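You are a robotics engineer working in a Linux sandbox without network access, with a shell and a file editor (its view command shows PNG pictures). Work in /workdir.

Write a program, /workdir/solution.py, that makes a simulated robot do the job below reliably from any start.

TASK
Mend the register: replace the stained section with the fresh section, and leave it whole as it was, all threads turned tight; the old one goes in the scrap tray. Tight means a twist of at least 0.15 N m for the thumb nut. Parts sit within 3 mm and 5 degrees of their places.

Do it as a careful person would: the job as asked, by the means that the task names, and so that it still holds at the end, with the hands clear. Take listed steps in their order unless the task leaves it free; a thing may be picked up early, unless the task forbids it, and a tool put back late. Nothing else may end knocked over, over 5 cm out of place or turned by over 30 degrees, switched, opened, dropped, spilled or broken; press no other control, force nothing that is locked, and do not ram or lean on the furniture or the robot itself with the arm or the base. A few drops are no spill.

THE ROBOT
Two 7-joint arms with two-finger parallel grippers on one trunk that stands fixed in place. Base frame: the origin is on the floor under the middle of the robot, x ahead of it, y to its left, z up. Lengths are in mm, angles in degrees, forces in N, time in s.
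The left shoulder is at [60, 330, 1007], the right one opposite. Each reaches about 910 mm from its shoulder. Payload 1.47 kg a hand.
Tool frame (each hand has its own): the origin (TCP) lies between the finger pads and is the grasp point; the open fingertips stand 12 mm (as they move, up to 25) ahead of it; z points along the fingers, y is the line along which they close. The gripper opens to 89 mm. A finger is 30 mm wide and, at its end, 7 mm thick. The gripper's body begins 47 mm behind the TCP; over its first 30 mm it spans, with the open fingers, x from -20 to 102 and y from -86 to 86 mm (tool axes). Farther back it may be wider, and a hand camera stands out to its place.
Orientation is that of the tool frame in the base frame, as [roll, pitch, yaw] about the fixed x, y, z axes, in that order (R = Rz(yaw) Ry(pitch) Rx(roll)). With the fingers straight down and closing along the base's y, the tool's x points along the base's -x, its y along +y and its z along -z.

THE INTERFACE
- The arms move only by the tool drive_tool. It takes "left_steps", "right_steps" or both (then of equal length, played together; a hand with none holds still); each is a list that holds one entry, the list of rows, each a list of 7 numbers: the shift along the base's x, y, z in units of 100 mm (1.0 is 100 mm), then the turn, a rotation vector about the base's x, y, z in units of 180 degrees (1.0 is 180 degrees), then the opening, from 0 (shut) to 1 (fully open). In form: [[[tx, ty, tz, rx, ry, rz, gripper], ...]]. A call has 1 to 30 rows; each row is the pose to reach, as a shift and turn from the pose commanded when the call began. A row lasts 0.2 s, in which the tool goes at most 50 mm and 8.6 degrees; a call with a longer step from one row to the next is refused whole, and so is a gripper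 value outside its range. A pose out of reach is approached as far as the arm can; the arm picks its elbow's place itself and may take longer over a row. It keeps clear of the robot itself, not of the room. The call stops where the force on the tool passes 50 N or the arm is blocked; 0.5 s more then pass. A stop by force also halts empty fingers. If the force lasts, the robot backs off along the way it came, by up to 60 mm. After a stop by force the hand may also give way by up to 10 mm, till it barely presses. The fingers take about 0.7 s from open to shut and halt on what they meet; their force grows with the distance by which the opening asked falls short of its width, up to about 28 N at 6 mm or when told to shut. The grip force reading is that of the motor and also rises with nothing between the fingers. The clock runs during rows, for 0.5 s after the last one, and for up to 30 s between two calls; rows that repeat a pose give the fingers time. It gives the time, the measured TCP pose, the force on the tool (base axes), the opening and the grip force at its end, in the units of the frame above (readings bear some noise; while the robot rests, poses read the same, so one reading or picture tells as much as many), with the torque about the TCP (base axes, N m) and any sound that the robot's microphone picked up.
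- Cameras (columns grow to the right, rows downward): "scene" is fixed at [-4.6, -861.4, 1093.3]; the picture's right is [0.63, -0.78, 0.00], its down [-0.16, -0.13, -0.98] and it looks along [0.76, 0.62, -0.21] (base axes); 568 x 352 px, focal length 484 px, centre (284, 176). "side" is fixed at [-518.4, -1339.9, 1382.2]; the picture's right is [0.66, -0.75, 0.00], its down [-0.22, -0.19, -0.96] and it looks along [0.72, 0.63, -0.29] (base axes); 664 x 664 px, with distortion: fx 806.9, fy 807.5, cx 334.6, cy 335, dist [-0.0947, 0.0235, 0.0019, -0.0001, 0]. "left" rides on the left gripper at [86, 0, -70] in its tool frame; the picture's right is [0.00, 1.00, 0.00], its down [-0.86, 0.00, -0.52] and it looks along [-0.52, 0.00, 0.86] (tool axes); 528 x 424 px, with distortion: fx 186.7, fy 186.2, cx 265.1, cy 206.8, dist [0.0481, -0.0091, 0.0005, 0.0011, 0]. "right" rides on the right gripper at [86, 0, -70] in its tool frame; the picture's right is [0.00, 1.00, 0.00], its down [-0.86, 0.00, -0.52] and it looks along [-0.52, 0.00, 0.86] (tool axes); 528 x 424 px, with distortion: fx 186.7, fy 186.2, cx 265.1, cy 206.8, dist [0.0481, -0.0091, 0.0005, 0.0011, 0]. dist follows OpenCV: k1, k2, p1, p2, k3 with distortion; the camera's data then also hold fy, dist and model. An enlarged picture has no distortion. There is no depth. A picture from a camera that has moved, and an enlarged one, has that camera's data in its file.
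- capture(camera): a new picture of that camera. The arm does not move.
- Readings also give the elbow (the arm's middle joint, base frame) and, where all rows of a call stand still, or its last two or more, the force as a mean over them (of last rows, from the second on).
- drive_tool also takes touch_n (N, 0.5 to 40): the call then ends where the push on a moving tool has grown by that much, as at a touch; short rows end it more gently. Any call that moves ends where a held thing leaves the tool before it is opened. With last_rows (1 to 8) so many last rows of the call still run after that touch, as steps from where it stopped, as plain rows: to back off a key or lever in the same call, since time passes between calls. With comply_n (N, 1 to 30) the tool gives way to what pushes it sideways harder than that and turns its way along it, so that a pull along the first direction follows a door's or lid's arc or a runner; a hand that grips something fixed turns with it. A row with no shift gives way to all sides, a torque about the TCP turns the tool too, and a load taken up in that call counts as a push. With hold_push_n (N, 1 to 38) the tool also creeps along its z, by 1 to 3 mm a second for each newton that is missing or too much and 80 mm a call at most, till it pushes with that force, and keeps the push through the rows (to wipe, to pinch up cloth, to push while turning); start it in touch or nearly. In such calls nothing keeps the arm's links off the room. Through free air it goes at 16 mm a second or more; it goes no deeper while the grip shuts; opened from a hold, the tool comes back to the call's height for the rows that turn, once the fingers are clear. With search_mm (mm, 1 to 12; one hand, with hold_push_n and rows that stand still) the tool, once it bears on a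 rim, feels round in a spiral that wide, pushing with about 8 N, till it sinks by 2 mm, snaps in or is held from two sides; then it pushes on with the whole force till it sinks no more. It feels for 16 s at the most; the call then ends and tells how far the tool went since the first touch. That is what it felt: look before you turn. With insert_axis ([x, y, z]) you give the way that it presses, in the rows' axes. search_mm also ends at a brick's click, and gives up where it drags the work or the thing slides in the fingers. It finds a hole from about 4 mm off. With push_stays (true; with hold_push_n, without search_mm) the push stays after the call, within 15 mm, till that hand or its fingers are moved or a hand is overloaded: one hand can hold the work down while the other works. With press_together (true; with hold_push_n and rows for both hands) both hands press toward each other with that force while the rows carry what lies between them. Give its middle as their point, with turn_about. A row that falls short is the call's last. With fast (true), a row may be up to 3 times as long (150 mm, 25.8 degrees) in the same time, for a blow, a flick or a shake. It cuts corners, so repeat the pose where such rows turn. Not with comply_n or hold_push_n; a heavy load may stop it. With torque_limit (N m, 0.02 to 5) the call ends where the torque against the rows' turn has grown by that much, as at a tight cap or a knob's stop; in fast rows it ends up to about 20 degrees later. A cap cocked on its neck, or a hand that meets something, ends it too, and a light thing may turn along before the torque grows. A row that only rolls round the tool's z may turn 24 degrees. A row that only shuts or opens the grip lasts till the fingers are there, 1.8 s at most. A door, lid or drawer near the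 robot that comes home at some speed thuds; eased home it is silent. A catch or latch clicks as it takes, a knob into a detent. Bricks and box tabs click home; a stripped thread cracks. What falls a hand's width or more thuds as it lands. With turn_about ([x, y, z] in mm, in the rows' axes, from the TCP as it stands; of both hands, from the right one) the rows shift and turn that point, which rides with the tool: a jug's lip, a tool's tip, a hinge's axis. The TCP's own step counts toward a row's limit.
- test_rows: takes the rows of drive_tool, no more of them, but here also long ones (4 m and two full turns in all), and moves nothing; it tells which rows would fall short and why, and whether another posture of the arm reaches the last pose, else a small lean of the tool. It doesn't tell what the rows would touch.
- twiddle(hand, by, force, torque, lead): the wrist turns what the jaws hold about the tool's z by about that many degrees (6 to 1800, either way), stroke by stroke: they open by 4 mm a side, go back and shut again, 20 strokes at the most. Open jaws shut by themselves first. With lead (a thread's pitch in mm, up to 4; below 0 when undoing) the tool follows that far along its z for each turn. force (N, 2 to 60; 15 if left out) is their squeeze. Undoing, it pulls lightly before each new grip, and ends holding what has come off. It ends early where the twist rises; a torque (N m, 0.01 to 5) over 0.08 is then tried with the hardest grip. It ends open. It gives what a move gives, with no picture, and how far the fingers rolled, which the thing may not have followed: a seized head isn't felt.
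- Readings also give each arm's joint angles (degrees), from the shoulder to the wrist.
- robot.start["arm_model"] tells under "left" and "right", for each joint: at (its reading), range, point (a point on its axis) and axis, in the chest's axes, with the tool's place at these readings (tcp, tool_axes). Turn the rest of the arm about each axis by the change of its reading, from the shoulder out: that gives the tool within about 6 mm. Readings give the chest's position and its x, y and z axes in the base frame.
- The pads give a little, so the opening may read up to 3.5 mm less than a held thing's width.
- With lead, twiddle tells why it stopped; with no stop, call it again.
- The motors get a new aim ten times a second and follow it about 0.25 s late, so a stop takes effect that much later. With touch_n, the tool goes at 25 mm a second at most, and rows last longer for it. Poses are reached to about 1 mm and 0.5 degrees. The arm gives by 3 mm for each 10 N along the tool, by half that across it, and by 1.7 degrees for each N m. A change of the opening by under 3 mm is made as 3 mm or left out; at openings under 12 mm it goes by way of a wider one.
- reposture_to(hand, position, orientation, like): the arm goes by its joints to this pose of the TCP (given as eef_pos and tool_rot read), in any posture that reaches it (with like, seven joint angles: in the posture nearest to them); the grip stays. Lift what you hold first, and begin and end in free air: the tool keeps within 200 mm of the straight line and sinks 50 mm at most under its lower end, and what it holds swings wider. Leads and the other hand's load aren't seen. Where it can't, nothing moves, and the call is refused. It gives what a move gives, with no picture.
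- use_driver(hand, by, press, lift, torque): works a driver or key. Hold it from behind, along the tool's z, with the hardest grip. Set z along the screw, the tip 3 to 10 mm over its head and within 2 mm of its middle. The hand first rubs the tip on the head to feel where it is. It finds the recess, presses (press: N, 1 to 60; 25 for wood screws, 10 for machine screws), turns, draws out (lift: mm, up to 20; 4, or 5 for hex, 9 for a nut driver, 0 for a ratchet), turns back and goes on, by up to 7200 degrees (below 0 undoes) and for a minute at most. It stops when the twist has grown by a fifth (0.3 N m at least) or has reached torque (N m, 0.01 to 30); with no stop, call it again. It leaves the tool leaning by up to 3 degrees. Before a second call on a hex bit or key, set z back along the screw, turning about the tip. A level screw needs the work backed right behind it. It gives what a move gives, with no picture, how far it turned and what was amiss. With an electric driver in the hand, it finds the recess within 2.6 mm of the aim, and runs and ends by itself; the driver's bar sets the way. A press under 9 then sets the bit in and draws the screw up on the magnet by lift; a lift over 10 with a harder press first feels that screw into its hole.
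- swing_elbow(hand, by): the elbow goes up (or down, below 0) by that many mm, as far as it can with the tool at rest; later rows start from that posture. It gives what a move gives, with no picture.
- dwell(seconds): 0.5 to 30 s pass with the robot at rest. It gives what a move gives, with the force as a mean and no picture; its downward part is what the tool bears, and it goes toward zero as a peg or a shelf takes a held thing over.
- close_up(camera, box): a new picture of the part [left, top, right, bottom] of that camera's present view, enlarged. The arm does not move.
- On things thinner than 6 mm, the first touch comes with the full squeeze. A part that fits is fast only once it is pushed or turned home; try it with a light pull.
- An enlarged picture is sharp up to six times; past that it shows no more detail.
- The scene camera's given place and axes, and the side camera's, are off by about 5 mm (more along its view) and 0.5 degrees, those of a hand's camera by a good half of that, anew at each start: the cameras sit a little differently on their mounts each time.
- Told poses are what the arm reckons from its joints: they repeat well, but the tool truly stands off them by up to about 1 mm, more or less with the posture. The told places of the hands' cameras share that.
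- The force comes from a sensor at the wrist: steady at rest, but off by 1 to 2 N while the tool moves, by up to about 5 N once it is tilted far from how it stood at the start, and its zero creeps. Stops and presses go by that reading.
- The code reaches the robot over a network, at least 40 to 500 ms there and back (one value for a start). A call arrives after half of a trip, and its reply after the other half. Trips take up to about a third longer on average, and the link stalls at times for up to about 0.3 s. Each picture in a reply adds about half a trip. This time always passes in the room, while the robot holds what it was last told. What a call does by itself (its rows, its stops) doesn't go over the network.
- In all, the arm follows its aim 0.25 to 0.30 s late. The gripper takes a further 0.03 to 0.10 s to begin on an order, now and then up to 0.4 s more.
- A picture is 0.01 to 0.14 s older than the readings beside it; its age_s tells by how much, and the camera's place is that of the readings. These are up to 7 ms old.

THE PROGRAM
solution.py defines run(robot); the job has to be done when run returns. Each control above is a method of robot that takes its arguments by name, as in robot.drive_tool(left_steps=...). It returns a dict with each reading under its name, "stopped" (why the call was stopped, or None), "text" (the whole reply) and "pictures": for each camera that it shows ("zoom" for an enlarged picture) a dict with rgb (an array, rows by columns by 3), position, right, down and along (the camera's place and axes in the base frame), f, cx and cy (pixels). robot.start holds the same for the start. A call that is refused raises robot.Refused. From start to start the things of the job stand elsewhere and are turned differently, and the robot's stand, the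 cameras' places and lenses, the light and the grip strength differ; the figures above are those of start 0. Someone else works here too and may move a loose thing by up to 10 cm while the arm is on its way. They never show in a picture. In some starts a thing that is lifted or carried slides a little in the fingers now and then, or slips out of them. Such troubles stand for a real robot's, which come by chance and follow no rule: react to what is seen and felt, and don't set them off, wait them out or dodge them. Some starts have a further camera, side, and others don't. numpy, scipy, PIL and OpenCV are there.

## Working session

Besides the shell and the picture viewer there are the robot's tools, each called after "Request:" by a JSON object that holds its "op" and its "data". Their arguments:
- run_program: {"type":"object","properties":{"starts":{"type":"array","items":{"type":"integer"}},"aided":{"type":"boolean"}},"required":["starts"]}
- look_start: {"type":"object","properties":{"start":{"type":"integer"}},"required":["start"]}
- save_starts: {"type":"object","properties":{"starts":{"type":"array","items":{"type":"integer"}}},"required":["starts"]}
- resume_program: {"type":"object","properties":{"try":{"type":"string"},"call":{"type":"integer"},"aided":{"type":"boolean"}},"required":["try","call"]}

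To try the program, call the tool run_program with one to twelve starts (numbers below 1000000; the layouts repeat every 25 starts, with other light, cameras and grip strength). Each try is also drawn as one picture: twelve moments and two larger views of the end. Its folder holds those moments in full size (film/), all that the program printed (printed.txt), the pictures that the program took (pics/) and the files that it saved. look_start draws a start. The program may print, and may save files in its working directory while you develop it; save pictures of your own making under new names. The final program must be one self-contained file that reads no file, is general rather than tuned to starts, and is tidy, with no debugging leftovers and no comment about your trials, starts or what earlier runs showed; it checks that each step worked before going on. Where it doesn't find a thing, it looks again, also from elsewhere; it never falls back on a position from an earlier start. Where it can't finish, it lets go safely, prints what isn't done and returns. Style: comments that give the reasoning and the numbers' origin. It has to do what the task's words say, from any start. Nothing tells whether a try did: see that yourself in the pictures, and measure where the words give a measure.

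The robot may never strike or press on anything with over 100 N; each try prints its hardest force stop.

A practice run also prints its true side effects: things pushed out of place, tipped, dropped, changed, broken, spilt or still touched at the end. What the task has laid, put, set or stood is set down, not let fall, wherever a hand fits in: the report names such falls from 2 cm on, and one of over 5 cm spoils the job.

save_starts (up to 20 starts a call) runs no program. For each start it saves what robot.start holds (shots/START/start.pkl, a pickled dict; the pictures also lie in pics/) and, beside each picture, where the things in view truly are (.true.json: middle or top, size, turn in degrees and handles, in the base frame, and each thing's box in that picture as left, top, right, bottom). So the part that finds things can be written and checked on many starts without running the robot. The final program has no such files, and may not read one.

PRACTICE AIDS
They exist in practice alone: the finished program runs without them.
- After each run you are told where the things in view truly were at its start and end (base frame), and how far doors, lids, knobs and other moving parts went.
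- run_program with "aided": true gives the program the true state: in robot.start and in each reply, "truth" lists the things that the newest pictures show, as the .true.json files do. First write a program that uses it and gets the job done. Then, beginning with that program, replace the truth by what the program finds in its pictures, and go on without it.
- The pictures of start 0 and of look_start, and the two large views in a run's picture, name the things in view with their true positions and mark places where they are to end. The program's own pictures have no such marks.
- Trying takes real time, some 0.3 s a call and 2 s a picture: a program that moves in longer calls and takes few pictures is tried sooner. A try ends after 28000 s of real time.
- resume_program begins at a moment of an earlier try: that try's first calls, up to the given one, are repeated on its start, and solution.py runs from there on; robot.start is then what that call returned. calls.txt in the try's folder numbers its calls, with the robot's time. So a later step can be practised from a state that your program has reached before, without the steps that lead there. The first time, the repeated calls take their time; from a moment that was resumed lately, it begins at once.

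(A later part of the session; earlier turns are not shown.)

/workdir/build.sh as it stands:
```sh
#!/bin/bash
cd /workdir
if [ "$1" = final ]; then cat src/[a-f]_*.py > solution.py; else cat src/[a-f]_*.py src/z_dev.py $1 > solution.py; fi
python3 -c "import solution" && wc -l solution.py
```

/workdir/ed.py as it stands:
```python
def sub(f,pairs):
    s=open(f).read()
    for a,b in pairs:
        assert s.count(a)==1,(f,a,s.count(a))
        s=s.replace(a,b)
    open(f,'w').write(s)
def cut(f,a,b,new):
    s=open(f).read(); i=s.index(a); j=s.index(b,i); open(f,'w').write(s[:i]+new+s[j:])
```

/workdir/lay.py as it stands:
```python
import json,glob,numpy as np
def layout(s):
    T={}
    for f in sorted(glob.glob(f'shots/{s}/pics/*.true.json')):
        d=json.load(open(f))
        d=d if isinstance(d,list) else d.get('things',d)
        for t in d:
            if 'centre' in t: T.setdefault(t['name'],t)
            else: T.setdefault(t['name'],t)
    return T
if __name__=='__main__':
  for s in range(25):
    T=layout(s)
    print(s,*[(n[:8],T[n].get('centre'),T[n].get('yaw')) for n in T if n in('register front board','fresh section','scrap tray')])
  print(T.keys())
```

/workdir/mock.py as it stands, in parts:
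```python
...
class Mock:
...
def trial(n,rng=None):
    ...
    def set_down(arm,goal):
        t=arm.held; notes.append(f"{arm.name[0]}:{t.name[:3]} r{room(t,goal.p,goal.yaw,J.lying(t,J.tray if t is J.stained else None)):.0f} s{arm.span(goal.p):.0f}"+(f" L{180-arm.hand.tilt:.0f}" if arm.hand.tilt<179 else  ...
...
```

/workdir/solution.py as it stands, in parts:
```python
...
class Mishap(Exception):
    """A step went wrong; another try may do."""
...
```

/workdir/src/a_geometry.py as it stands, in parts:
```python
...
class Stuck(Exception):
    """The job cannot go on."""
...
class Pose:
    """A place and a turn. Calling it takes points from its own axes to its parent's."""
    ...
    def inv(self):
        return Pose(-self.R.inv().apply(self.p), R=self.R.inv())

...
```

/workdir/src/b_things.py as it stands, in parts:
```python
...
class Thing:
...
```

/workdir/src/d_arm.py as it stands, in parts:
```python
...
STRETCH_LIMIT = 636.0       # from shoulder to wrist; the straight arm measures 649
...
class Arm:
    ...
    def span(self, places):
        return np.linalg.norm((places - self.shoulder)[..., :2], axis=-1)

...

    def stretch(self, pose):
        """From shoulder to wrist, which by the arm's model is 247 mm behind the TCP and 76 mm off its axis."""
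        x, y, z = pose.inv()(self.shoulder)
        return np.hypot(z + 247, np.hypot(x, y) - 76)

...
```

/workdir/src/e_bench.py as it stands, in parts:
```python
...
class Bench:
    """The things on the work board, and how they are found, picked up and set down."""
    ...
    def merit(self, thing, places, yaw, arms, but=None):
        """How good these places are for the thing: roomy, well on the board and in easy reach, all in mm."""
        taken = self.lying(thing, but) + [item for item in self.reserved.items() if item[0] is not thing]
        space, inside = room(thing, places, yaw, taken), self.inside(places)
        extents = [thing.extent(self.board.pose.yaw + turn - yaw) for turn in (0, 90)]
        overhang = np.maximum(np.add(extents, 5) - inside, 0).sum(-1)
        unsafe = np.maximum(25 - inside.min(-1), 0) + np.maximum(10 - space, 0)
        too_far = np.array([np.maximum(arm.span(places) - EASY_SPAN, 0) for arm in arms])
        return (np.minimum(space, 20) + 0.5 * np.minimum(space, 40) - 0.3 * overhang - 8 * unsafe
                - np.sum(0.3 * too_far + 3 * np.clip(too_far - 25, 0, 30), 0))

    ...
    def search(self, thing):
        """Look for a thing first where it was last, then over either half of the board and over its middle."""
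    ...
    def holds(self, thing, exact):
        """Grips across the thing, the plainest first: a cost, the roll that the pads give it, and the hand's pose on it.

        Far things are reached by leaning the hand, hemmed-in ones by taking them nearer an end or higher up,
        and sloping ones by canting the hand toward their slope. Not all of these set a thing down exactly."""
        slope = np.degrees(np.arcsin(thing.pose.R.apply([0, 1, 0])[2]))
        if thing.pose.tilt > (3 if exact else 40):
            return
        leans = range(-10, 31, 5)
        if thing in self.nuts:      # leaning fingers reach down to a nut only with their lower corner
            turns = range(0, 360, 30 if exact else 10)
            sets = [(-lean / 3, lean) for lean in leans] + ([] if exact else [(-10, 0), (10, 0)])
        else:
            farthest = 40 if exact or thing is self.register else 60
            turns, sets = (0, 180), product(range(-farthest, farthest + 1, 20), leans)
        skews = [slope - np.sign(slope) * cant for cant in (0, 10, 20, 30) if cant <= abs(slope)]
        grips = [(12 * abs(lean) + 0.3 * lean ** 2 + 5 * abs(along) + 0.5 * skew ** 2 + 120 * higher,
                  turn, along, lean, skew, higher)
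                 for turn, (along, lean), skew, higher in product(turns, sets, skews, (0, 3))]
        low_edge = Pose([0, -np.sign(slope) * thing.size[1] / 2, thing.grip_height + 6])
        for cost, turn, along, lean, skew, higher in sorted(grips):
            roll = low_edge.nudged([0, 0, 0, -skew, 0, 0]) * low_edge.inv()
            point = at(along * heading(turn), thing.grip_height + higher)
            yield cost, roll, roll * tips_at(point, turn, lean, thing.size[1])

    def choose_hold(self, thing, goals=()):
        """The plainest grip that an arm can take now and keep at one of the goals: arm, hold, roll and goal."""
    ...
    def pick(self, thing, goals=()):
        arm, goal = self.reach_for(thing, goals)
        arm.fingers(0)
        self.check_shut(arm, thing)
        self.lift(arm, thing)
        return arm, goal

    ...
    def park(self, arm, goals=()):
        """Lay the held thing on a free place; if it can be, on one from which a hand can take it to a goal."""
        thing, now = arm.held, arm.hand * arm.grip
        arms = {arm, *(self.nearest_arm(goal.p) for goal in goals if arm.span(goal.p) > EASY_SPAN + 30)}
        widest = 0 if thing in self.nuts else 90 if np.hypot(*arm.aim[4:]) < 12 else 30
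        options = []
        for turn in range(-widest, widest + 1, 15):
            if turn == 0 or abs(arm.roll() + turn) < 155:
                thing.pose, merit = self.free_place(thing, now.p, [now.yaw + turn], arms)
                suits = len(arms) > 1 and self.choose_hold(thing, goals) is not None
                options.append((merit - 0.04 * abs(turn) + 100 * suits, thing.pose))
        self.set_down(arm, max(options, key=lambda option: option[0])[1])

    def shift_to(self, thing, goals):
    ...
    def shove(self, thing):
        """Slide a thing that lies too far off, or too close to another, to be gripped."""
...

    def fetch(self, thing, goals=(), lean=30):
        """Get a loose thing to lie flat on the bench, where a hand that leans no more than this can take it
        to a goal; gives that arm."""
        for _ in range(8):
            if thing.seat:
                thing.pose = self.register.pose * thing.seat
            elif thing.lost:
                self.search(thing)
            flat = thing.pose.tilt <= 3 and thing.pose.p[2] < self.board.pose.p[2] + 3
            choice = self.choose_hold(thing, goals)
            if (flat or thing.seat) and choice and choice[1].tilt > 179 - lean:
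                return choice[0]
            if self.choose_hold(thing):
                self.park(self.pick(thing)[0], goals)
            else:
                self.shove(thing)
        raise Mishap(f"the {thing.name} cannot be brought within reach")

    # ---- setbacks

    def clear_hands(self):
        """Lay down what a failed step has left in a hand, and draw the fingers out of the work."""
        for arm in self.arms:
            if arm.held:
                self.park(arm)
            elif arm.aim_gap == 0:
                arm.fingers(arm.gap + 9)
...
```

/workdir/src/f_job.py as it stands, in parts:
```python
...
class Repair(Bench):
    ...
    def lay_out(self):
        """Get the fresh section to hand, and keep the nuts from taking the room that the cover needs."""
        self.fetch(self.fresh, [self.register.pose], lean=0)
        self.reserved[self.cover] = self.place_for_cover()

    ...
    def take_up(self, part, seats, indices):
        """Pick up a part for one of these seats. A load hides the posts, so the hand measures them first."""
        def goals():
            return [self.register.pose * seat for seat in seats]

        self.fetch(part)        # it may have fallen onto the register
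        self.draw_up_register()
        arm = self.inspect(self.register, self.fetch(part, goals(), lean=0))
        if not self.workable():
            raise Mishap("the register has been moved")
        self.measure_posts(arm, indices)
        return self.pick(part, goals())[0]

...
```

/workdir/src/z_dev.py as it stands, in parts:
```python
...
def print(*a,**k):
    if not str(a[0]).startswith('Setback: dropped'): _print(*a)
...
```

```bash
cd /workdir && cat src/a_geometry.py src/b_things.py src/c_vision.py
```

```text
"""Mend the register: exchange its stained section for the fresh one.

The register is a stack of plates on two posts, shut by a cover and two thumb nuts. It is
set where both hands reach it, opened, mended, shut again and put back where it stood.
Everything is found by fitting its known outline to the pictures of the hand cameras;
the height of the work board is found by touch. Units: mm, degrees, N and N m.
"""
from contextlib import suppress
from itertools import groupby, product

import cv2
import numpy as np
from scipy import ndimage
from scipy.spatial.transform import Rotation as Rot

UP = np.array([0.0, 0.0, 1.0])


class Mishap(Exception):
    """A step went wrong; another try may do."""


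class Stuck(Exception):
    """The job cannot go on."""


# --------------------------------------------------------------------------- geometry

def heading(angle):
    a = np.radians(angle)
    return np.array([np.cos(a), np.sin(a), 0.0])


def wrap(angle, period=360.0):
    return (angle + period / 2) % period - period / 2


def at(xy, z):
    return np.array([xy[0], xy[1], z], float)


def box_corners(xs, ys, zs):
    return np.array(list(product(xs, ys, zs)), float)


def rectangle(length, width, x=0.0, y=0.0):
    return np.array([[1, 1], [-1, 1], [-1, -1], [1, -1]]) * [length / 2, width / 2] + [x, y]


def circle(radius, x=0.0, y=0.0, n=12):
    a = (np.arange(n) + 0.5) * 2 * np.pi / n
    return np.c_[np.cos(a), np.sin(a)] * radius / np.cos(np.pi / n) + [x, y]


class Pose:
    """A place and a turn. Calling it takes points from its own axes to its parent's."""

    def __init__(self, p, yaw=0.0, R=None):
        self.p = np.array(p, float)
        self.R = Rot.from_euler("z", yaw, degrees=True) if R is None else R

    def __call__(self, points):
        return self.p + np.asarray(points, float) @ self.R.as_matrix().T

    def __mul__(self, other):
        return Pose(self(other.p), R=self.R * other.R)

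    @property
    def yaw(self):
        x = self.R.apply([1, 0, 0])
        return np.degrees(np.arctan2(x[1], x[0]))

    @property
    def tilt(self):
        return np.degrees(np.arccos(np.clip(self.R.apply(UP)[2], -1, 1)))

    def inv(self):
        return Pose(-self.R.inv().apply(self.p), R=self.R.inv())

    def nudged(self, d):
        """Shifted by d[:3] and turned by the rotation vector d[3:], in its own axes."""
        return self * Pose(d[:3], R=Rot.from_rotvec(d[3:], degrees=True))

    def turned(self, angle):
        return self * Pose(np.zeros(3), angle)

    def shifted(self, by):
        return Pose(self.p + by, R=self.R)

    def level(self, z):
        return Pose(at(self.p, z), self.yaw)

    def close_to(self, other, distance, angle):
        turn = np.degrees((self.R.inv() * other.R).magnitude())
        return np.linalg.norm(self.p - other.p) <= distance and turn <= angle


# --------------------------------------------------------------------------- the things

# A thing's pose is the middle of its underside; x runs along it and y toward its holes.
# All sizes are those of the parts themselves. The stack is an 8 mm back board, four
# sections of 8.9 mm, of which the stained one is the uppermost, and an 8 mm cover.
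SECTION_SEAT, COVER_SEAT, NUT_SEAT, POST_TOP = 34.7, 43.6, 51.6, 62.0
POSTS = np.array([[-55.0, 16.0, 0.0], [55.0, 16.0, 0.0]])
THREAD_PITCH = 1.0
NUT_FREE = NUT_SEAT + 6.5   # here a nut leaves the thread; the post's end is plain
TRAY_FLOOR, BOARD_THICKNESS = 4.0, 9.0
# The white that the stain leaves of its section's top sheet, on either side of it.
UNSTAINED = ([(-51, 8.8), (-82, 8.8), (-82, -26), (-53, -26), (-66, -15.5), (-57.5, -6.5), (-58, 2.5)],
             [(82, 8.8), (-7, 8.8), (-1.5, 2.5), (-1.5, -7), (2.5, -9.5), (10, -4), (24, -4), (30.5, -9),
              (34.5, -18.5), (22, -26), (82, -26)])

# Weights on the relative change of red, green and blue that make it rise across an edge
# toward the inside of a thing of that colour. Where they sum to about nothing, the edge
# of a shadow gives no answer. ANY takes every change.
DARK, BRIGHT, WHITE, PALE = (-1, 0.4, 0), (0.5, 0.5, 0), (-1.2, 0, 2), (-1, 0, 1.5)
YELLOW, RED, BRASS, ANY = (-4, 4.3, 0), (1, -2, 0.5), (0.7, 0, -1.4), (0, 0, 0)


class Outline:
    """A closed contour at height z, in short pieces. With wall, a side of that colour runs down to z = 0."""

    def __init__(self, corners, z, cue, wall=None, piece=14.0, weight=1.0):
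        self.corners, self.z, self.cue, self.wall, self.weight = corners, z, np.array(cue, float), wall, weight
        mids, halves = [], []
        for a, b in zip(corners, np.roll(corners, -1, 0)):
            n = max(1, round(np.linalg.norm(b - a) / piece))
            mids += [at(a + (b - a) * (k + 0.5) / n, z) for k in range(n)]
            halves += [at((b - a) * 0.4 / n, 0.0)] * n
        self.mids, self.halves = np.array(mids), np.array(halves)

    def pieces(self, eye):
        """Middle, half length, cue and weight of each edge piece that shows from this eye."""
        facing = np.sum(np.cross(self.halves, UP) * (eye - self.mids), 1) > 0
        for mid, half, faces_eye in zip(self.mids, self.halves, facing):
            if self.wall and faces_eye:
                # The wall's foot is the border; its top is a crease of uncertain contrast.
                yield at(mid, 0.0), half, self.wall, self.weight
                yield mid, half, ANY, 0.4 * self.weight
            else:
                yield mid, half, self.cue, self.weight


class Post:
    """A post from height z up: 6 mm thick, with a 0.8 mm chamfer at its tip."""

    def __init__(self, foot, z):
        self.foot, self.z = foot, z

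    def pieces(self, eye):
        away = np.degrees(np.arctan2(*(self.foot - eye)[1::-1]))
        for side, z in product((-1, 1), np.arange(POST_TOP - 2.5, self.z + 3, -3.0)):
            yield at(self.foot, z) + 3 * heading(away + 90 * side), -1.3 * side * UP, BRASS, 0.6
        for angle in away + np.arange(-60, 61, 30):
            yield at(self.foot, POST_TOP - 0.8) + 3 * heading(angle), 0.5 * heading(angle + 90), BRASS, 0.6
        for angle in range(0, 360, 45):     # the flat end, which may glare
            yield at(self.foot, POST_TOP) + 2.2 * heading(angle), 0.4 * heading(angle + 90), ANY, 0.5


def face(name, z, wall):
    """What shows of a plate whose top is at z. The first outline is the one to search for."""
    if name == "cover":
        # The label counts for so much that a cover lying face down does not pass.
        label = Outline(rectangle(80.7, 26.5, 0, -7.8), z + 0.2, BRIGHT, piece=9, weight=1.4)
        return [Outline(rectangle(170, 56), z, DARK, wall), label]
    rim = rectangle(168, 55, 0, 0.5)
    if name == "stained section":
        # Its rim is tan like the board, so it is searched for by its clean end and known by its stain.
        patches = [Outline(np.array(patch), z, WHITE, piece=10) for patch in UNSTAINED]
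        return [Outline(rectangle(52, 35, 56, -8.6), z, WHITE, piece=52, weight=0), *patches,
                Outline(rim, z, ANY, wall, weight=0.5)]
    return [Outline(rim, z, WHITE if name == "fresh section" else YELLOW, wall)]


def holes(z, cue=ANY):
    return [Outline(circle(3.8, x, y, 10), z, cue, weight=0.7) for x, y, _ in POSTS]


class Thing:
    def __init__(self, name, size, shape, grip_height=2.0, seat=None):
        self.name, self.size, self.shape = name, np.array(size, float), shape
        self.grip_height = grip_height      # of the fingertips over its underside
        self.seat = seat                    # its pose in the register, while it is part of that
        self.pose = None
        self.lost = False                   # it is not at that pose any more, and may lie on something
        self.blocks = [(0, 0, *size)]       # x, y, length, width and top of what is solid in it

    def depth(self, points):
        """How deep the deepest of the points lies in or under the thing; below 0 if all are clear of it."""
        local, blocks = self.pose.inv()(points).reshape(-1, 1, 3), np.array(self.blocks)
        within = blocks[:, 2:4] / 2 - np.abs(local[..., :2] - blocks[:, :2])
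        return np.minimum(within.min(-1), blocks[:, 4] - local[..., 2]).max()

    def corners(self, pose=None, margin=0.0):
        x, y = self.size[:2] / 2 + margin
        return (pose or self.pose)(box_corners((-x, x), (-y, y), (0, self.size[2])))

    def extent(self, angle):
        """Half its size along a level line at this angle to its length."""
        return np.abs(heading(angle)) @ self.size / 2

    def apart(self, places, yaw, other, pose):
        """The gap to another thing at a pose if this one lay at these places, along the best dividing axis."""
        return np.max([np.abs((places - pose.p) @ heading(axis))
                       - self.extent(axis - yaw) - other.extent(axis - pose.yaw)
                       for axis in (yaw, yaw + 90, pose.yaw, pose.yaw + 90)], 0)


# --------------------------------------------------------------------------- seeing

# How far each freedom (x, y, z and the turns about them) of a fitted pose may give.
FLAT = np.array([30, 30, 0.01, 0.01, 0.01, 20])     # lying level at a known height
LEVEL = np.array([30, 30, 10, 0.01, 0.01, 20])      # lying level
FALLEN = np.array([30, 30, 10, 10, 10, 20])         # lying anyhow
HELD = np.array([10, 0.5, 1, 0.3, 3, 0.3])          # between two flat pads
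SNUG = np.array([1, 1, 0.01, 0.01, 0.01, 0.7])      # known but for the play on the posts
MOUNT = np.array([3, 3, 5, 0.3, 0.3, 0.3])          # the stated error of a hand camera's seat
FOUND = 0.62                # share of its edges that a thing must show; clutter reaches about half
SURE = 0.76                 # share that a long thing cannot show by its long sides alone


def tip_length(gap):
    """How far the fingertips stand ahead of the TCP: the fingers swing forward as they shut."""
    return float(np.interp(gap, [0, 24, 32, 55, 65, 89], [25.0, 25.7, 25.3, 22.5, 20.6, 12.5]))


class View:
    """A hand camera's picture, with the parts that the hand hides masked."""

    def __init__(self, picture, mount, hand, gap):
        axes = np.column_stack([picture["right"], picture["down"], picture["along"]])
        self.told = Pose(picture["position"], R=Rot.from_matrix(axes))
        self.camera = self.told.nudged(mount)
        self.focal = np.array([picture["f"], picture.get("fy", picture["f"])])
        self.centre = np.array([picture["cx"], picture["cy"]]) - 0.5
        self.dist = picture.get("dist", np.zeros(5))
        self.image = cv2.GaussianBlur(np.asarray(picture["rgb"], np.float32), (0, 0), 0.7)
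        self.free = np.ones(self.image.shape[:2], np.float32)
        tip = tip_length(gap)
        for side in (-1, 1):    # each finger's pad and its linkage, then the palm
            self.hide(hand(box_corners((-17, 17), side * (gap / 2 + np.array([-1, 11])), (tip - 45, tip + 2))))
            self.hide(hand(box_corners((-20, 20), side * (gap / 2 + np.array([-1, 40])), (-55, tip - 40))))
        self.hide(hand(box_corners((-20, 22), (-86, 86), (-65, -45))))

    def hide(self, corners):
        pixels = np.clip(self.project(corners), -3000, 3000)
        cv2.fillConvexPoly(self.free, cv2.convexHull(pixels.astype(np.int32)), 0.0)

    def project(self, points, camera=None):
        q = (camera or self.camera).inv()(points)
        x, y = np.moveaxis(q[..., :2] / np.maximum(q[..., 2:], 1.0), -1, 0)
        k1, k2, p1, p2, k3 = self.dist
        r2 = np.minimum(x * x + y * y, 4.0)     # the lens model folds back outside the picture
        k = 1 + r2 * (k1 + r2 * (k2 + r2 * k3))
        bent = np.stack([x * k + 2 * p1 * x * y + p2 * (r2 + 2 * x * x),
                         y * k + p1 * (r2 + 2 * y * y) + 2 * p2 * x * y], -1)
        return self.centre + self.focal * bent

    def sample(self, pixels):
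        """Colours at these pixels, and whether each is in free view."""
        grid = np.clip(pixels, -3000, 3000).reshape(len(pixels), -1, 2).astype(np.float32)
        colour = cv2.remap(self.image, grid, None, cv2.INTER_LINEAR, borderMode=cv2.BORDER_REPLICATE)
        free = cv2.remap(self.free, grid, None, cv2.INTER_LINEAR) > 0.99
        return colour.reshape(*pixels.shape[:-1], 3), free.reshape(pixels.shape[:-1])


class Edges:
    """Edge strength across each piece of a shape, as one view shows it within reach of a pose."""

    def __init__(self, view, shape, pose, reach):
        eye = pose.inv()(view.camera.p)
        mids, halves, cues, weights = map(np.array, zip(*(piece for part in shape for piece in part.pieces(eye))))
        a, b = view.project(pose(mids - halves)), view.project(pose(mids + halves))
        along = (b - a) / np.maximum(np.linalg.norm(b - a, axis=1, keepdims=True), 1e-6)
        normal = np.c_[along[:, 1], -along[:, 0]]
        scale = view.focal[0] / np.maximum(view.camera.inv()(pose(mids))[:, 2], 30.0)   # pixels per mm
        per_mm = 2 * np.median(scale)           # the profiles are sampled at half pixels
        middle = int(min((reach + 2) * per_mm, 150)) + 8
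        self.offsets = np.arange(-middle, middle + 1) * 0.5
        line = a[:, None] + (b - a)[:, None] * np.linspace(0, 1, 7)[:, None]
        colour, free = view.sample(line[:, :, None] + normal[:, None, None] * self.offsets[:, None])
        colour, free = colour.mean(1), free.all(1)
        # Changes are taken relative to the brightness nearby, so that shade does not weaken them.
        bright = ndimage.uniform_filter1d(ndimage.maximum_filter1d(colour, 17, axis=1), 5, axis=1) + 12

        def step(blur):
            change = ndimage.gaussian_filter1d(colour, blur, axis=1, order=1) * 5 * blur / bright
            return np.where(cues.any(1)[:, None], np.einsum("nkc,nc->nk", change, cues), np.linalg.norm(change, axis=2))

        # A border shows both sharply and through a blur of 1 mm, which a printed line does not.
        strength = np.maximum(np.minimum(step(1.2), step(max(per_mm, 2.5))), 0) * free
        keep = free[:, middle - 3:middle + 4].all(1)
        self.view, self.total, self.weights, self.strength = view, weights.sum(), weights[keep], strength[keep]
        self.mids, self.normal, self.scale = mids[keep], normal[keep], scale[keep]
        self.base = view.project(pose(self.mids))

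    def shift(self, pose, camera=None):
        """How far each piece moves across itself, in pixels, for another pose or camera."""
        return np.sum((self.view.project(pose(self.mids), camera) - self.base) * self.normal, 1)

    def slopes(self, pose, mount=None):
        """The shift of each piece for a unit change in each freedom of the pose, and of the mount."""
        small = np.eye(6) * 0.01
        shifts = [self.shift(pose.nudged(d)) for d in small]
        if mount is not None:
            shifts += [self.shift(pose, self.view.told.nudged(mount + d)) for d in small]
        return np.array(shifts) / 0.01

    def support(self, shifts):
        """Total edge strength under many trial shifts (trials by pieces)."""
        soft = ndimage.gaussian_filter1d(self.strength / (self.strength + 0.2), 1 + np.median(self.scale), axis=1)
        index = np.clip(np.round(2 * (shifts - self.offsets[0])).astype(int), 0, len(self.offsets) - 1)
        return soft[np.arange(len(soft)), index] @ self.weights

    def peaks(self, spread):
        """Offset and strength of the best edge within about spread mm of each piece."""
        s = self.strength
        top = (s[:, 1:-1] >= s[:, :-2]) & (s[:, 1:-1] > s[:, 2:])
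        near = np.exp(-0.5 * (self.offsets[1:-1] / (spread * self.scale[:, None] + 0.7)) ** 2)
        k, rows = np.argmax(top * near * s[:, 1:-1], 1) + 1, np.arange(len(s))
        before, peak, after = s[rows, k - 1], s[rows, k], s[rows, k + 1]
        fine = np.clip(0.5 * (after - before) / np.maximum(2 * peak - before - after, 1e-6), -0.5, 0.5)
        return self.offsets[k] + 0.5 * fine, peak * top[rows, k - 1]


def edges_in(views, shape, pose, reach):
    return [e for e in (Edges(view, shape, pose, reach) for view in views) if len(e.mids)]


def rough_fit(views, shape, pose, reach, give):
    """The best of many trial poses within reach, drawn in rounds ever closer to the best so far."""
    edges = [(e, e.slopes(pose)) for e in edges_in(views, shape, pose, 2 * reach)]
    ranges = (give >= 1) * reach * np.array([1, 1, 1, 1.5, 1, 0.6])     # turns that move a plate's rim about as far
    best = np.zeros((20, 6))
    for scatter in np.random.default_rng(0).uniform(-1, 1, (3, 100, 20, 6)):
        trials = (best + scatter * ranges).reshape(-1, 6)
        support = sum(e.support(trials @ slopes) for e, slopes in edges) - 1e-3 * np.linalg.norm(trials, axis=1)
        best, ranges = trials[np.argsort(-support)[:20]], 0.4 * ranges
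    return pose.nudged(best[0])


def fit(views, shape, pose, reach=0.0, give=FLAT, mount=None):
    """Fit a shape's edges to the views, from up to reach mm off, by robust least squares.

    Gives the pose and the share of the shape's edges found there. With mount, the camera's
    seat on the hand is fitted too, in place."""
    if reach:
        pose = rough_fit(views, shape, pose, reach, give)
    offset = np.zeros(6)
    stiffness = 1 / (give if mount is None else np.r_[give, MOUNT])
    for spread in (2.0, 1.5, 1.0, 0.6, 0.4):
        if mount is not None:
            for view in views:
                view.camera = view.told.nudged(mount)
        edges = edges_in(views, shape, pose, 2.5 * spread)
        if not edges:
            return pose, 0.0
        rows, misses = [np.diag(stiffness)], [-stiffness * (offset if mount is None else np.r_[offset, mount])]
        found = 0.0
        for e in edges:
            miss, strength = e.peaks(spread)
            # An edge is good to about half a pixel; faint and outlying ones count for less.
            w = 2 * np.sqrt(e.weights * strength / (strength + 0.1)) / (1 + (miss / (spread * e.scale + 0.5)) ** 2)
            rows.append(e.slopes(pose, mount).T * w[:, None])
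            misses.append(miss * w)
            found += e.weights @ ((strength > 0.08) & (np.abs(miss) < 0.6 * e.scale + 0.7))
        d = np.linalg.lstsq(np.vstack(rows), np.concatenate(misses), rcond=None)[0]
        pose, offset = pose.nudged(d[:6]), offset + d[:6]
        if mount is not None:
            mount += d[6:]
    # A glimpse of less than about half of the shape must not pass for the whole.
    return pose, found / max(sum(e.weights.sum() for e in edges), 0.55 * edges[0].total)


def ring_scores(gx, gy, free, radius):
    """How well a nut's rim and bore fit round each cell. Brass is now darker, now brighter than
    its ground, so gradients are squared as complex numbers, which makes both signs agree."""
    field = np.sum((gx + 1j * gy) ** 2, 2)
    field *= free / (np.abs(field) + 0.03 ** 2)
    z = np.arange(-15, 16) + 1j * np.arange(-15, 16)[:, None]
    ring = (np.abs(np.abs(z) - radius) < 1.0) + 1.5 * (np.abs(np.abs(z) - 3.3) < 1.0)
    kernel = ring * np.exp(2j * np.angle(z)) / ring.sum()
    yield 0.0, sum(cv2.filter2D(part(field).astype(np.float32), -1, part(kernel)) for part in (np.real, np.imag))


def rectangle_scores(gx, gy, free, size):
    """How well a rectangle fits round each cell, turn by turn: the inward flux of the unit
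    gradient through its sides, which is a box sum of that gradient's divergence."""
    norm = free / (np.hypot(gx, gy) + 0.04)
    sink = -(np.gradient(gx * norm, axis=1) + np.gradient(gy * norm, axis=0)).astype(np.float32)
    box = tuple(int(s / 2) * 2 + 1 for s in size)
    for yaw in np.arange(0, 180, 270 / size[0]):    # a step moves the ends by about two cells
        turn = cv2.getRotationMatrix2D((len(sink) // 2,) * 2, yaw, 1.0)
        flux = cv2.boxFilter(cv2.warpAffine(sink, turn, sink.shape), -1, box, normalize=False) / (2 * sum(box))
        yield yaw, cv2.warpAffine(flux, turn, sink.shape, flags=cv2.INTER_LINEAR | cv2.WARP_INVERSE_MAP)


def candidates(view, outline, centre, radius):
    """Scores and poses of the likeliest places within radius of centre for a thing lying at its height."""
    size = np.ptp(outline.corners, axis=0)
    is_round = np.isclose(*size)
    cell = np.clip(size[1] / 23, 1.0, 4.0)
    n = int((radius + size[0] / 2 + 10) / cell)
    x, y = np.meshgrid(*[np.arange(-n, n + 1) * cell] * 2)
    colour, free = view.sample(view.project(np.stack([x, y, 0 * x + outline.z], -1) + centre))
    gy, gx = np.gradient(cv2.GaussianBlur(np.log(colour + 12), (0, 0), 1.0 if is_round else 1.6), axis=(0, 1))
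    best, best_yaw = np.zeros(x.shape), np.zeros(x.shape)
    for yaw, score in (ring_scores(gx, gy, free, size[0] / 2) if is_round
                       else rectangle_scores(gx @ outline.cue, gy @ outline.cue, free, size / cell)):
        best_yaw[score > best] = yaw
        best = np.maximum(best, score)
    best[np.hypot(x, y) > radius] = 0
    for _ in range(4):
        k = np.unravel_index(np.argmax(best), best.shape)
        if best[k] > 0.2:
            for flip in (0,) if is_round else (0, 180):
                middle = Pose(centre + np.array([x[k], y[k], 0]), best_yaw[k] + flip)
                yield best[k], middle * Pose(at(-outline.corners.mean(0), 0))
        best[np.hypot(x - x[k], y - y[k]) < size[1] / 2] = 0


def spot(views, shape, centres, radius, give=FLAT, allowed=lambda pose: True):
    """Search the views for a shape round any of the centres; gives the best pose and its share of edges."""
    guesses = [guess for view in views for centre in centres for guess in candidates(view, shape[0], centre, radius)]
    guesses = [pose for _, pose in sorted(guesses, key=lambda guess: -guess[0]) if allowed(pose)]
    guesses = guesses[:10 + 4 * len(centres)]
    if give is FALLEN:      # a tilted plate still shows as a level one of the wrong width
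        guesses = [rough_fit(views, shape, pose.nudged([0, 0, 0, roll, 0, 0]), 14, give)
                   for pose in guesses for roll in (0, -35, 35)]
    fits = [fit(views, shape, pose, 8, give) for pose in guesses]
    fits = [(pose, share) for pose, share in fits if allowed(pose)]
    if not fits:
        return None, 0.0
    return fit(views, shape, max(fits, key=lambda result: result[1])[0], 0, give)
```

```bash
cd /workdir && cat mock.py; cat ed.py; cat /tmp/x_drop.py; nproc
```

```text
"""kinematic mock: checks logic, row limits and room on all layouts"""
import pickle,glob,sys
from lay import layout
from PIL import Image
exec(''.join(open(f).read() for f in sorted(glob.glob('src/[a-f]_*.py'))))
np.set_printoptions(precision=1,suppress=True,linewidth=200)
import json,os
BOARDS={0:(700,-200,-98),2:(775,0,-90),5:(735,-90,-92),6:(784,-20,-92),8:(700,20,-86),13:(700,-90,-95),17:(690,40,-83),18:(720,-5,-92),21:(730,20,-90)}
if os.path.exists('boards.json'): BOARDS.update({int(k):v for k,v in json.load(open('boards.json')).items()})
class Mock:
    class Refused(Exception): pass
    def __init__(s,n):
        s.start=pickle.load(open(f'shots/{n}/start.pkl','rb')); s.o={k:v for k,v in s.start.items() if k!='pictures'}; s.t=0; s.turn=0; s.calls=0; s.worst=0; s.roll=0
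    def drive_tool(s,**k):
        a='left' if 'left_steps' in k else 'right'; arm=[x for x in s.job.arms if x.name==a][0]; o=s.o; J=s.job
        P=Pose(o[a+'_eef_pos'],R=Rot.from_euler('xyz',o[a+'_tool_rot'],degrees=True)); last=P; tot=0; o['stopped']=None; s.calls+=1
        for r in k[a+'_steps'][0]:
            r=np.array(r); Q=Pose(P.p+100*r[:3],R=Rot.from_rotvec(180*r[3:6],degrees=True)*P.R)
            d=(last.R.inv()*Q.R).as_rotvec(degrees=True)
            assert np.linalg.norm(Q.p-last.p)<50 and (np.linalg.norm(d)<8.6 or (np.linalg.norm(d)<24 and np.hypot(*d[:2])<1 and np.linalg.norm(Q.p-last.p)<2)),(d,Q.p-last.p)
            last=Q; tot-=d[2]; s.t+=.2; s.worst=max(s.worst,arm.stretch(Q))
            if 'torque_limit' in k:
                s.turn+=abs(d[2])
                if s.turn>2200:
                    o['stopped']='torque'; s.turn=0
                    break
        g=r[6]*89
        if g==0: g=23 if (arm.held in J.nuts or o[a+'_finger_gap']<53) else 55
        if k.get('touch_n')==TOUCH:
            if arm.held:
                p=Q*arm.grip; z=arm.held.corners(p)[:,2].min(); sup=s.z0
                if arm.held is not J.register and J.register.apart(J.register.pose.p,J.register.pose.yaw,type('x',(),dict(extent=lambda a:0)),p)<0: sup+=NUT_SEAT+6.5 if arm.held in J.nuts else COVER_SEAT if arm.held is J.cover else SECTION_SEAT
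                if np.linalg.norm((p.p-J.tray.pose.p)[:2])<30: sup+=4
            else: z=Q.p[2]-tip_length(g); sup=s.z0+(62.6 if abs(g-12)<.1 and Q.p[2]>s.z0+60 and np.linalg.norm((Q.p-J.register.pose.p)[:2])<60 else 0)
            if z<sup: Q.p[2]+=sup-z; o['stopped']='touch'
        s.t+=.8
        o[a+'_eef_pos']=Q.p; o[a+'_tool_rot']=Q.R.as_euler('xyz',degrees=True); o[a+'_finger_gap']=g
        o[a+'_joint angles']=[0]*6+[45+arm.side*(arm.aim[3]+tot-arm.mid_yaw(Q.p))]; s.roll=max(s.roll,abs(o[a+'_joint angles'][6]-45))
        o[a+'_ft_torque']=[0,0,o[a+'_ft_torque'][2]+.08 if abs(tot+12)<.1 and r[6]==0 else 0]
        return o
def trial(n,rng=None):
    T=layout(n); m=Mock(n); J=m.job=Repair(m); z=m.z0=T['register back board']['foot_top_z'][0]; notes=[]; drawn=[]
    def survey():
        b=T.get('short work board'); b=BOARDS.get(n) or (*b['centre'][:2],b['yaw'])
        J.board.pose=Pose(at(b,z),b[2]); J.tray.pose=Pose(at(T['scrap tray']['top'],z),T['scrap tray']['yaw']+90)
        for t,nm in((J.register,'register back board'),(J.fresh,'fresh section')): t.pose=Pose(at(T[nm]['centre'],z),T[nm]['yaw'])
        while rng:
            t=[J.register,J.fresh,J.tray][rng.integers(3)]; p=t.pose.shifted(rng.uniform(30,100)*heading(rng.uniform(0,360))).turned(rng.uniform(-30,30))
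            if min(t.apart(p.p,p.yaw,*o) for o in J.lying(t))>15 and J.inside(p.p).min()>40 and J.nearest_arm(p.p).span(p.p)<(835 if t is J.fresh else 780): t.pose=p; break
        for t in J.board,*dict(J.lying()): drawn.append((t,t.pose,1))
        J.feel_board()
    J.survey=survey
    def cal(arm,t): J.use(arm); arm.mount[0]=1e-3
    J.calibrate=cal; J.look=lambda *a,**k:True; J.check_grip=lambda a:setattr(a,'grip_seen',True); J.glance=lambda *a,**k:True
    Arm.details=Arm.view=lambda *a,**k:None
    globals()['fit']=lambda v,s,p,*a,**k:(p,1.0)
    sd=J.set_down; rk=J.shove
    def set_down(arm,goal):
        t=arm.held; notes.append(f"{arm.name[0]}:{t.name[:3]} r{room(t,goal.p,goal.yaw,J.lying(t,J.tray if t is J.stained else None)):.0f} s{arm.span(goal.p):.0f}"+(f" L{180-arm.hand.tilt:.0f}" if arm.hand.tilt<179 else '')); drawn.append((t,goal,2)); sd(arm,goal)
    def rake(t): p=t.pose.p; rk(t); notes.append(f'SHOVE {t.name[:3]} {(t.pose.p-p)[:2].round().astype(int)}')
    J.set_down=set_down; J.shove=rake
    try:
        for w,*st in J.steps(): J.persist(*st)
    except Stuck as e: notes.append('STUCK '+str(e))
    print(n,f't{m.t:.0f} n{m.calls} w{m.worst:.0f} R{m.roll:.0f}',' | '.join(x for x in notes if len(sys.argv)>2 or x[0]=='S' or 'L' in x or ' r-' in x or x.split()[1][1:].isdigit() and int(x.split()[1][1:])<15),flush=True)
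    im=np.full((240,420,3),255,np.uint8)
    for t,p,w in drawn:
        c=p(np.c_[rectangle(*t.size[:2]),np.zeros(4)]); col=dict(w=(150,120,60),s=(200,0,0),r=(0,140,0),f=(0,0,255),c=(0,0,0),t=(220,160,0))[t.name[0]]
        cv2.polylines(im,[np.c_[(370-c[:,1])*.45,(990-c[:,0])*.45].astype(np.int32)],True,col,w)
    cv2.putText(im,str(n),(5,20),0,.6,(0,0,0)); return im
if __name__=='__main__':
    rng=np.random.default_rng(int(sys.argv[1])) if len(sys.argv)>1 else None
    from multiprocessing import Pool
    ims=Pool(2).starmap(trial,[(n,rng and np.random.default_rng(int(sys.argv[1])*100+n)) for n in range(25)])
    Image.fromarray(np.vstack([np.hstack(ims[i*5:i*5+5]) for i in range(5)])).save('view/lay.png')
def sub(f,pairs):
    s=open(f).read()
    for a,b in pairs:
        assert s.count(a)==1,(f,a,s.count(a))
        s=s.replace(a,b)
    open(f,'w').write(s)
def cut(f,a,b,new):
    s=open(f).read(); i=s.index(a); j=s.index(b,i); open(f,'w').write(s[:i]+new+s[j:])

# dev: deliberate drops near obstacles, and a reverse-torque test at the end
_play=Arm.play; _J=[None]; _left=[0]; _rng=[None]; _unseen=[0]
def _pl(s,stances,gaps=None,**o):
    J=_J[0]
    if s.held and gaps is None and _left[0] and s.held is not J.register and 'hold_push_n' not in o and 'lower' not in _who() and 'hole' not in _who():
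        t=s.held; ks=[]
        for k,st in enumerate(stances):
            p=hand_pose(st)*s.grip
            if t.corners(p)[:,2].min()>s.floor+J.headroom(t,p)-8 and min(t.apart(p.p,p.yaw,x,x.pose) for x in (J.register,J.tray))<8: ks.append(k)
        if ks and _rng[0].random()<(.7 if len(ks)>1 and 'carry' in _who() else .2):
            k=_rng[0].choice(ks); _left[0]-=1; s.held=None
            st=np.array([s.aim,*stances]); end=st[k]+(st[k+1]-st[k])*_rng[0].uniform(.3,1)
            _play(s,[*stances[:k],end,end],[0]*(k+1)+[t.size[1]+12]); s.held=t
            log('DROP',t.name,J.register.pose.inv()*s.hand*s.grip)
            raise Mishap(f'dropped {s.lose().name}')
    return _play(s,stances,gaps,**o)
Arm.play=_pl
_search=Bench.search
def _se(s,t):
    try: _search(s,t); log('FOUND',t.name,s.register.pose.inv()*t.pose)
    except Mishap as e:
        if 'seen' in str(e): raise Stuck(str(e))
        raise
Bench.search=_se
def _run(robot):
    J=_J[0]=Repair(robot); _rng[0]=np.random.default_rng(SEED+int(abs(sum(robot.start['left_eef_pos']))*10))
    try:
        for w,*st in J.steps():
            _left[0]=2; J.persist(*st)
    except Stuck as e: print('STUCK',w,e); return
    for nut in J.nuts:
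        arm,_=J.reach_for(nut); J.regrip(arm,nut,1,shut=False); tare=arm.twist; arm.fingers(0); out=[]
        for k in range(14): J.turn_nut(arm,nut,3 if k<6 else 8,0 if k else 7); out.append(round(100*(arm.twist-tare)))
        print('undo',out)
SEED=0
2
```

```bash
cd /workdir && cp -r src old/src_022 && for s in 1 2 3; do timeout 170 python3 mock.py $s | awk '{w=substr($4,2)+0} w>642||/STUCK/' | cut -c1-220; done
```

```text
2 t1541 n903 w636 R160 SHOVE reg [-54  10] | SHOVE fre [-54  10] | SHOVE fre [-54  10] | STUCK the register cannot be brought within reach
6 t1322 n781 w636 R141 SHOVE fre [-88 -20] | SHOVE fre [-54 -12] | l:sta r9 s592 | l:sta r9 s592 | l:sta r9 s592 | l:sta r9 s592 | l:sta r9 s592 | l:sta r9 s592 | l:sta r9 s592 | l:sta r9 s592 | l:sta r9 s592 | l:sta r9 
6 t1218 n783 w636 R140 l:reg r11 s642 | SHOVE fre [-88 -20] | SHOVE fre [-54 -12] | r:cov r24 s585 L5 | r:sta r28 s692 L5 | STUCK the cover cannot be brought within reach
```

```bash
cd /workdir && python3 - <<'E'
from ed import sub,cut
sub('src/d_arm.py',[('''    def stretch(self, pose):
        """From shoulder to wrist, which by the arm's model is 247 mm behind the TCP and 76 mm off its axis."""
        x, y, z = pose.inv()(self.shoulder)
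''','''    def stretch(self, pose, shifts=0.0):
        """From shoulder to wrist, which by the arm's model is 247 mm behind the TCP and 76 mm off its axis."""
        x, y, z = pose.inv()(self.shoulder - shifts).T
''')])
sub('src/e_bench.py',[('''        too_far = np.array(''','''        for arm in arms:
            if arm.held is thing:       # the hand keeps its lean, so its reach depends on how it turns the thing
                hand = Pose(np.zeros(3), yaw) * arm.grip.inv()
                unsafe += 10 * np.maximum(arm.stretch(hand, places) - STRETCH_LIMIT, 0)
        too_far = np.array('''),
('''        self.set_down(arm, max(options, key=lambda option: option[0])[1])
''','''        place = max(options, key=lambda option: option[0])[1]
        try:
            self.set_down(arm, place)
        finally:
            if arm.held:        # then the place is to blame, and the next choice is to keep off it
                self.reserved[Thing("bad place", thing.size, [])] = place
''')])
E
for d in runs/0[12]*; do n=$(grep "TRUTH scrap tray" $d/log.txt 2>/dev/null | wc -l); [ "$n" -gt 1 ] && echo $d $n; done | head; cat ev; for s in 2 3; do timeout 170 python3 mock.py $s v | awk '{w=substr($4,2)+0} w>642||/STUCK/' | cut -c1-700; done
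```

```text
runs/010_start0 135
runs/010_start9 150
runs/011_start2 2
runs/015_start9 2
runs/019_start14 2
runs/020_start29 3
runs/020_start33 2
runs/020_start44 2
runs/020_start45 2
runs/022_start59 2
#!/bin/bash
# ev run : steps and mishaps
for r in "$@"; do echo -n "$r: "; grep -h "STEP\|MISHAP" /workdir/runs/$r/log.txt | sed 's/^\[\([0-9]*\) [0-9]*\] STEP \([a-z_]*\).*/\1:\2/; s/^\[\([0-9]*\) [0-9]*\] MISHAP \(.\{0,48\}\).*/\1:!\2/; s/the //g' | tr '\n' ' '; echo; done
2 t1541 n903 w636 R160 SHOVE reg [-54  10] | l:reg r41 s646 | SHOVE fre [-54  10] | SHOVE fre [-54  10] | l:thu r15 s660 | l:thu r15 s660 | r:thu r40 s588 | l:cov r40 s587 | r:sta r57 s702 | r:reg r41 s681 | r:reg r41 s681 | r:reg r41 s681 | r:reg r41 s681 | r:reg r41 s681 | r:reg r41 s681 | r:reg r41 s681 | r:reg r41 s681 | r:reg r41 s681 | r:reg r41 s681 | r:reg r41 s681 | r:reg r41 s681 | r:reg r41 s681 | r:reg r41 s681 | r:reg r41 s681 | r:reg r41 s681 | r:reg r41 s681 | r:reg r41 s681 | r:reg r41 s681 | r:reg r41 s681 | r:reg r41 s681 | r:reg r41 s681 | r:reg r41 s681 | r:reg r41 s681 | r:reg r41 s681 | r:reg r41 s681 | r:reg r41 s681 | r:reg r41 s681 | r:reg r41 s681 | r:reg r41 s681 |
6 t1322 n781 w636 R141 l:reg r20 s654 | SHOVE fre [-88 -20] | SHOVE fre [-54 -12] | l:thu r41 s605 | r:thu r24 s623 | r:cov r40 s617 | l:sta r9 s592 | l:sta r9 s592 | l:sta r9 s592 | l:sta r9 s592 | l:sta r9 s592 | l:sta r9 s592 | l:sta r9 s592 | l:sta r9 s592 | l:sta r9 s592 | l:sta r9 s592 | l:sta r9 s592 | l:sta r9 s592 | l:sta r9 s592 | l:sta r9 s592 | l:sta r9 s592 | l:sta r9 s592 | l:sta r9 s592 | l:sta r9 s592 | l:sta r9 s592 | l:sta r9 s592 | l:sta r9 s592 | l:sta r9 s592 | l:sta r9 s592 | l:sta r9 s592 | l:sta r9 s592 | l:sta r9 s592 | l:sta r9 s592 | l:sta r9 s592 | l:sta r9 s592 | l:sta r9 s592 | l:sta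 r9 s592 | l:sta r9 s592 | l:sta r9 s592 | l:sta r9 s592 | l:sta r9 s592 | l:sta
6 t1218 n783 w636 R140 l:reg r11 s642 | SHOVE fre [-88 -20] | SHOVE fre [-54 -12] | l:thu r41 s600 | l:thu r27 s696 | r:cov r24 s585 L5 | r:sta r28 s692 L5 | r:cov r24 s585 | r:cov r24 s585 | r:cov r24 s585 | r:cov r24 s585 | r:cov r24 s585 | r:cov r24 s585 | r:cov r24 s585 | r:cov r24 s585 | r:cov r24 s585 | r:cov r24 s585 | r:cov r24 s585 | r:cov r24 s585 | r:cov r24 s585 | r:cov r24 s585 | r:cov r24 s585 | r:cov r24 s585 | r:cov r24 s585 | r:cov r24 s585 | r:cov r24 s585 | r:cov r24 s585 | r:cov r24 s585 | r:cov r24 s585 | r:cov r24 s585 | r:cov r24 s585 | r:cov r24 s585 | r:cov r24 s585 | r:cov r24 s585 | r:cov r24 s585 | r:cov r24 s585 | r:cov r24 s585 | r:cov r24 s585 | r:cov r24 s585 
```

```bash
cd /workdir && for r in 011_start2 015_start9 019_start14 020_start29 020_start33 020_start44 020_start45 022_start59; do echo $r $(grep "TRUTH scrap tray" runs/$r/log.txt | sed 's/ *TRUTH scrap tray//' | tr '\n' ' '); done; ls runs | tail -30 | tr '\n' ' '; cat dr
```

```text
011_start2 [3 4] (748.0, -188.0, 771.0) 17.0 0 [249 398] (747.0, -189.0, 771.0) 17.0 0
015_start9 [3 3] (724.0, -273.0, 753.0) -95.0 0 [345 658] (724.0, -272.0, 753.0) -95.0 0
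019_start14 [3 3] (730.0, -311.0, 764.0) -93.0 0 [238 454] (730.0, -312.0, 764.0) -93.0 0
020_start29 [3 4] (685.0, -187.0, 770.0) -177.0 0 [386 707] (685.0, -188.0, 770.0) -177.0 0 [441 839] (685.0, -187.0, 770.0) -177.0 0
020_start33 [3 3] (763.0, -202.0, 761.0) -86.0 0 [385 792] (764.0, -202.0, 761.0) -86.0 0
020_start44 [3 3] (601.0, -282.0, 758.0) 144.0 0 [313 592] (602.0, -282.0, 758.0) 144.0 0
020_start45 [3 7] (765.0, -220.0, 764.0) -85.0 0 [101 151] (766.0, -221.0, 764.0) -84.0 0
022_start59 [3 3] (724.0, -273.0, 754.0) -95.0 0 [421 841] (724.0, -272.0, 754.0) -95.0 0
019_start12 019_start14 019_start18 019_start6 019_start7 020_start29 020_start33 020_start36 020_start38 020_start40 020_start42 020_start44 020_start45 020_start46 020_start47 020_start48 020_start49 021_start1 022_start50 022_start51 022_start52 022_start53 022_start55 022_start56 022_start57 022_start59 022_start60 022_start62 022_start64 022_start68 #!/bin/bash
for r in "$@"; do echo -n "$r: "; grep -h "DROP\|FOUND\|MISHAP\|  [lr] shove.*touch" /workdir/runs/$r/log.txt | grep -v "MISHAP dropped" | sed 's/^\[\([0-9]*\) [0-9]*\] */\1:/; s/[lr] shove.*/SHOVE/; s/MISHAP \(.\{0,36\}\).*/!\1/; s/the //g; s/ section//; s/thumb //; s/\.[0-9]\([ )]\)/\1/g' | tr '\n' ' '; echo; done
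```

```bash
cd /workdir && cat > t_m.py <<'E'
import sys; a=sys.argv; sys.argv=['x']
from mock import *
import mock
_f=Bench.fetch
def f(s,t,goals=(),**k):
    try: return _f(s,t,goals,**k)
    except Mishap:
        c=s.choose_hold(t,goals)
        print(t.name,t.pose.p,t.pose.yaw,[(g.p,g.yaw) for g in goals],[(x.span(t.pose.p),x.span(goals[0].p)) for x in s.arms],c and (c[0].name,c[1].p,c[1].tilt)); raise Stuck('x')
Bench.fetch=f
im=trial(int(a[2]),np.random.default_rng(int(a[1])*100+int(a[2])))
Image.fromarray(im).resize((840,480)).save('view/lay.png')
E
python3 t_m.py 3 6
```

```text
cover [ 636.6 -230.   751. ] -74.99999999999999 [(array([647.1,  69.8, 794.6]), np.float64(-74.99999999999999))] [(np.float64(585.1923267656523), np.float64(710.2795889637517)), (np.float64(803.7585141214961), np.float64(642.1183821666775))] ('right', array([ 1.9, -0. , 25.5]), np.float64(175.00000000000009))
6 t456 n223 w636 R140 l:reg r11 s642 | SHOVE fre [-88 -20] | SHOVE fre [-54 -12] | r:cov r24 s585 L5 | r:sta r28 s692 L5 | STUCK x
```

View /workdir/view/lay.png

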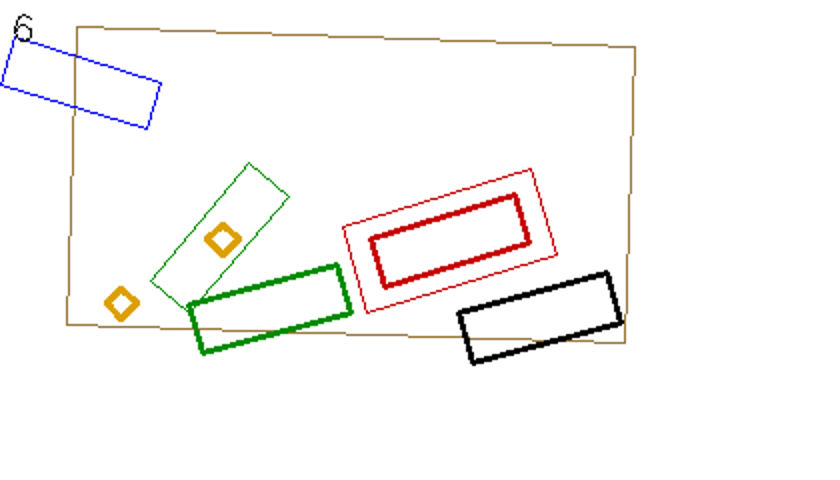

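```bash
cd /workdir && python3 - <<'E'
from ed import sub,cut
cut('src/e_bench.py','    def fetch(','    # ---- setbacks','''    def fetch(self, thing, goals=(), plumb=False):
        """Get a loose thing to lie flat on the bench, where a hand can take it to a goal; gives that arm.

        With plumb the hand must not lean, or for a plate only slightly, if moving that has been of no help."""
        for moves in range(8):
            if thing.seat:
                thing.pose = self.register.pose * thing.seat
            elif thing.lost:
                self.search(thing)
            flat = thing.pose.tilt <= 3 and thing.pose.p[2] < self.board.pose.p[2] + 3
            lean = 30 if not plumb else 10 if moves > 4 and thing not in self.nuts else 0
            choice = self.choose_hold(thing, goals)
            if (flat or thing.seat) and choice and choice[1].tilt > 179 - lean:
                return choice[0]
            if self.choose_hold(thing):
                self.park(self.pick(thing)[0], goals)
            else:
                self.shove(thing)
        raise Mishap(f"the {thing.name} cannot be brought within reach")

''')
sub('src/f_job.py',[("[self.register.pose], lean=0)","[self.register.pose], plumb=True)"),("goals(), lean=0))","goals(), plumb=True))")])
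E
timeout 200 python3 mock.py | awk '{w=substr($4,2)+0} w>642||/STUCK/' | cut -c1-300; awk 'length>120{print FILENAME": "FNR": "length}' src/[a-f]_*.py; ./build.sh; python3 -m pyflakes solution.py 2>&1 | head -3
```

```text
src/e_bench.py: 283: 121
1623 solution.py
python3.13: No module named pyflakes
```

```bash
cd /workdir && python3 - <<'E'
from ed import sub,cut
sub('src/e_bench.py',[('''"""Grips across the thing, the plainest first: a cost, the roll that the pads give it, and the hand's pose on it.''','''"""Grips across the thing, plainest first: a cost, the roll that the pads give it, and the hand's pose on it.''')])
E
./build.sh
```

```text
1623 solution.py
```

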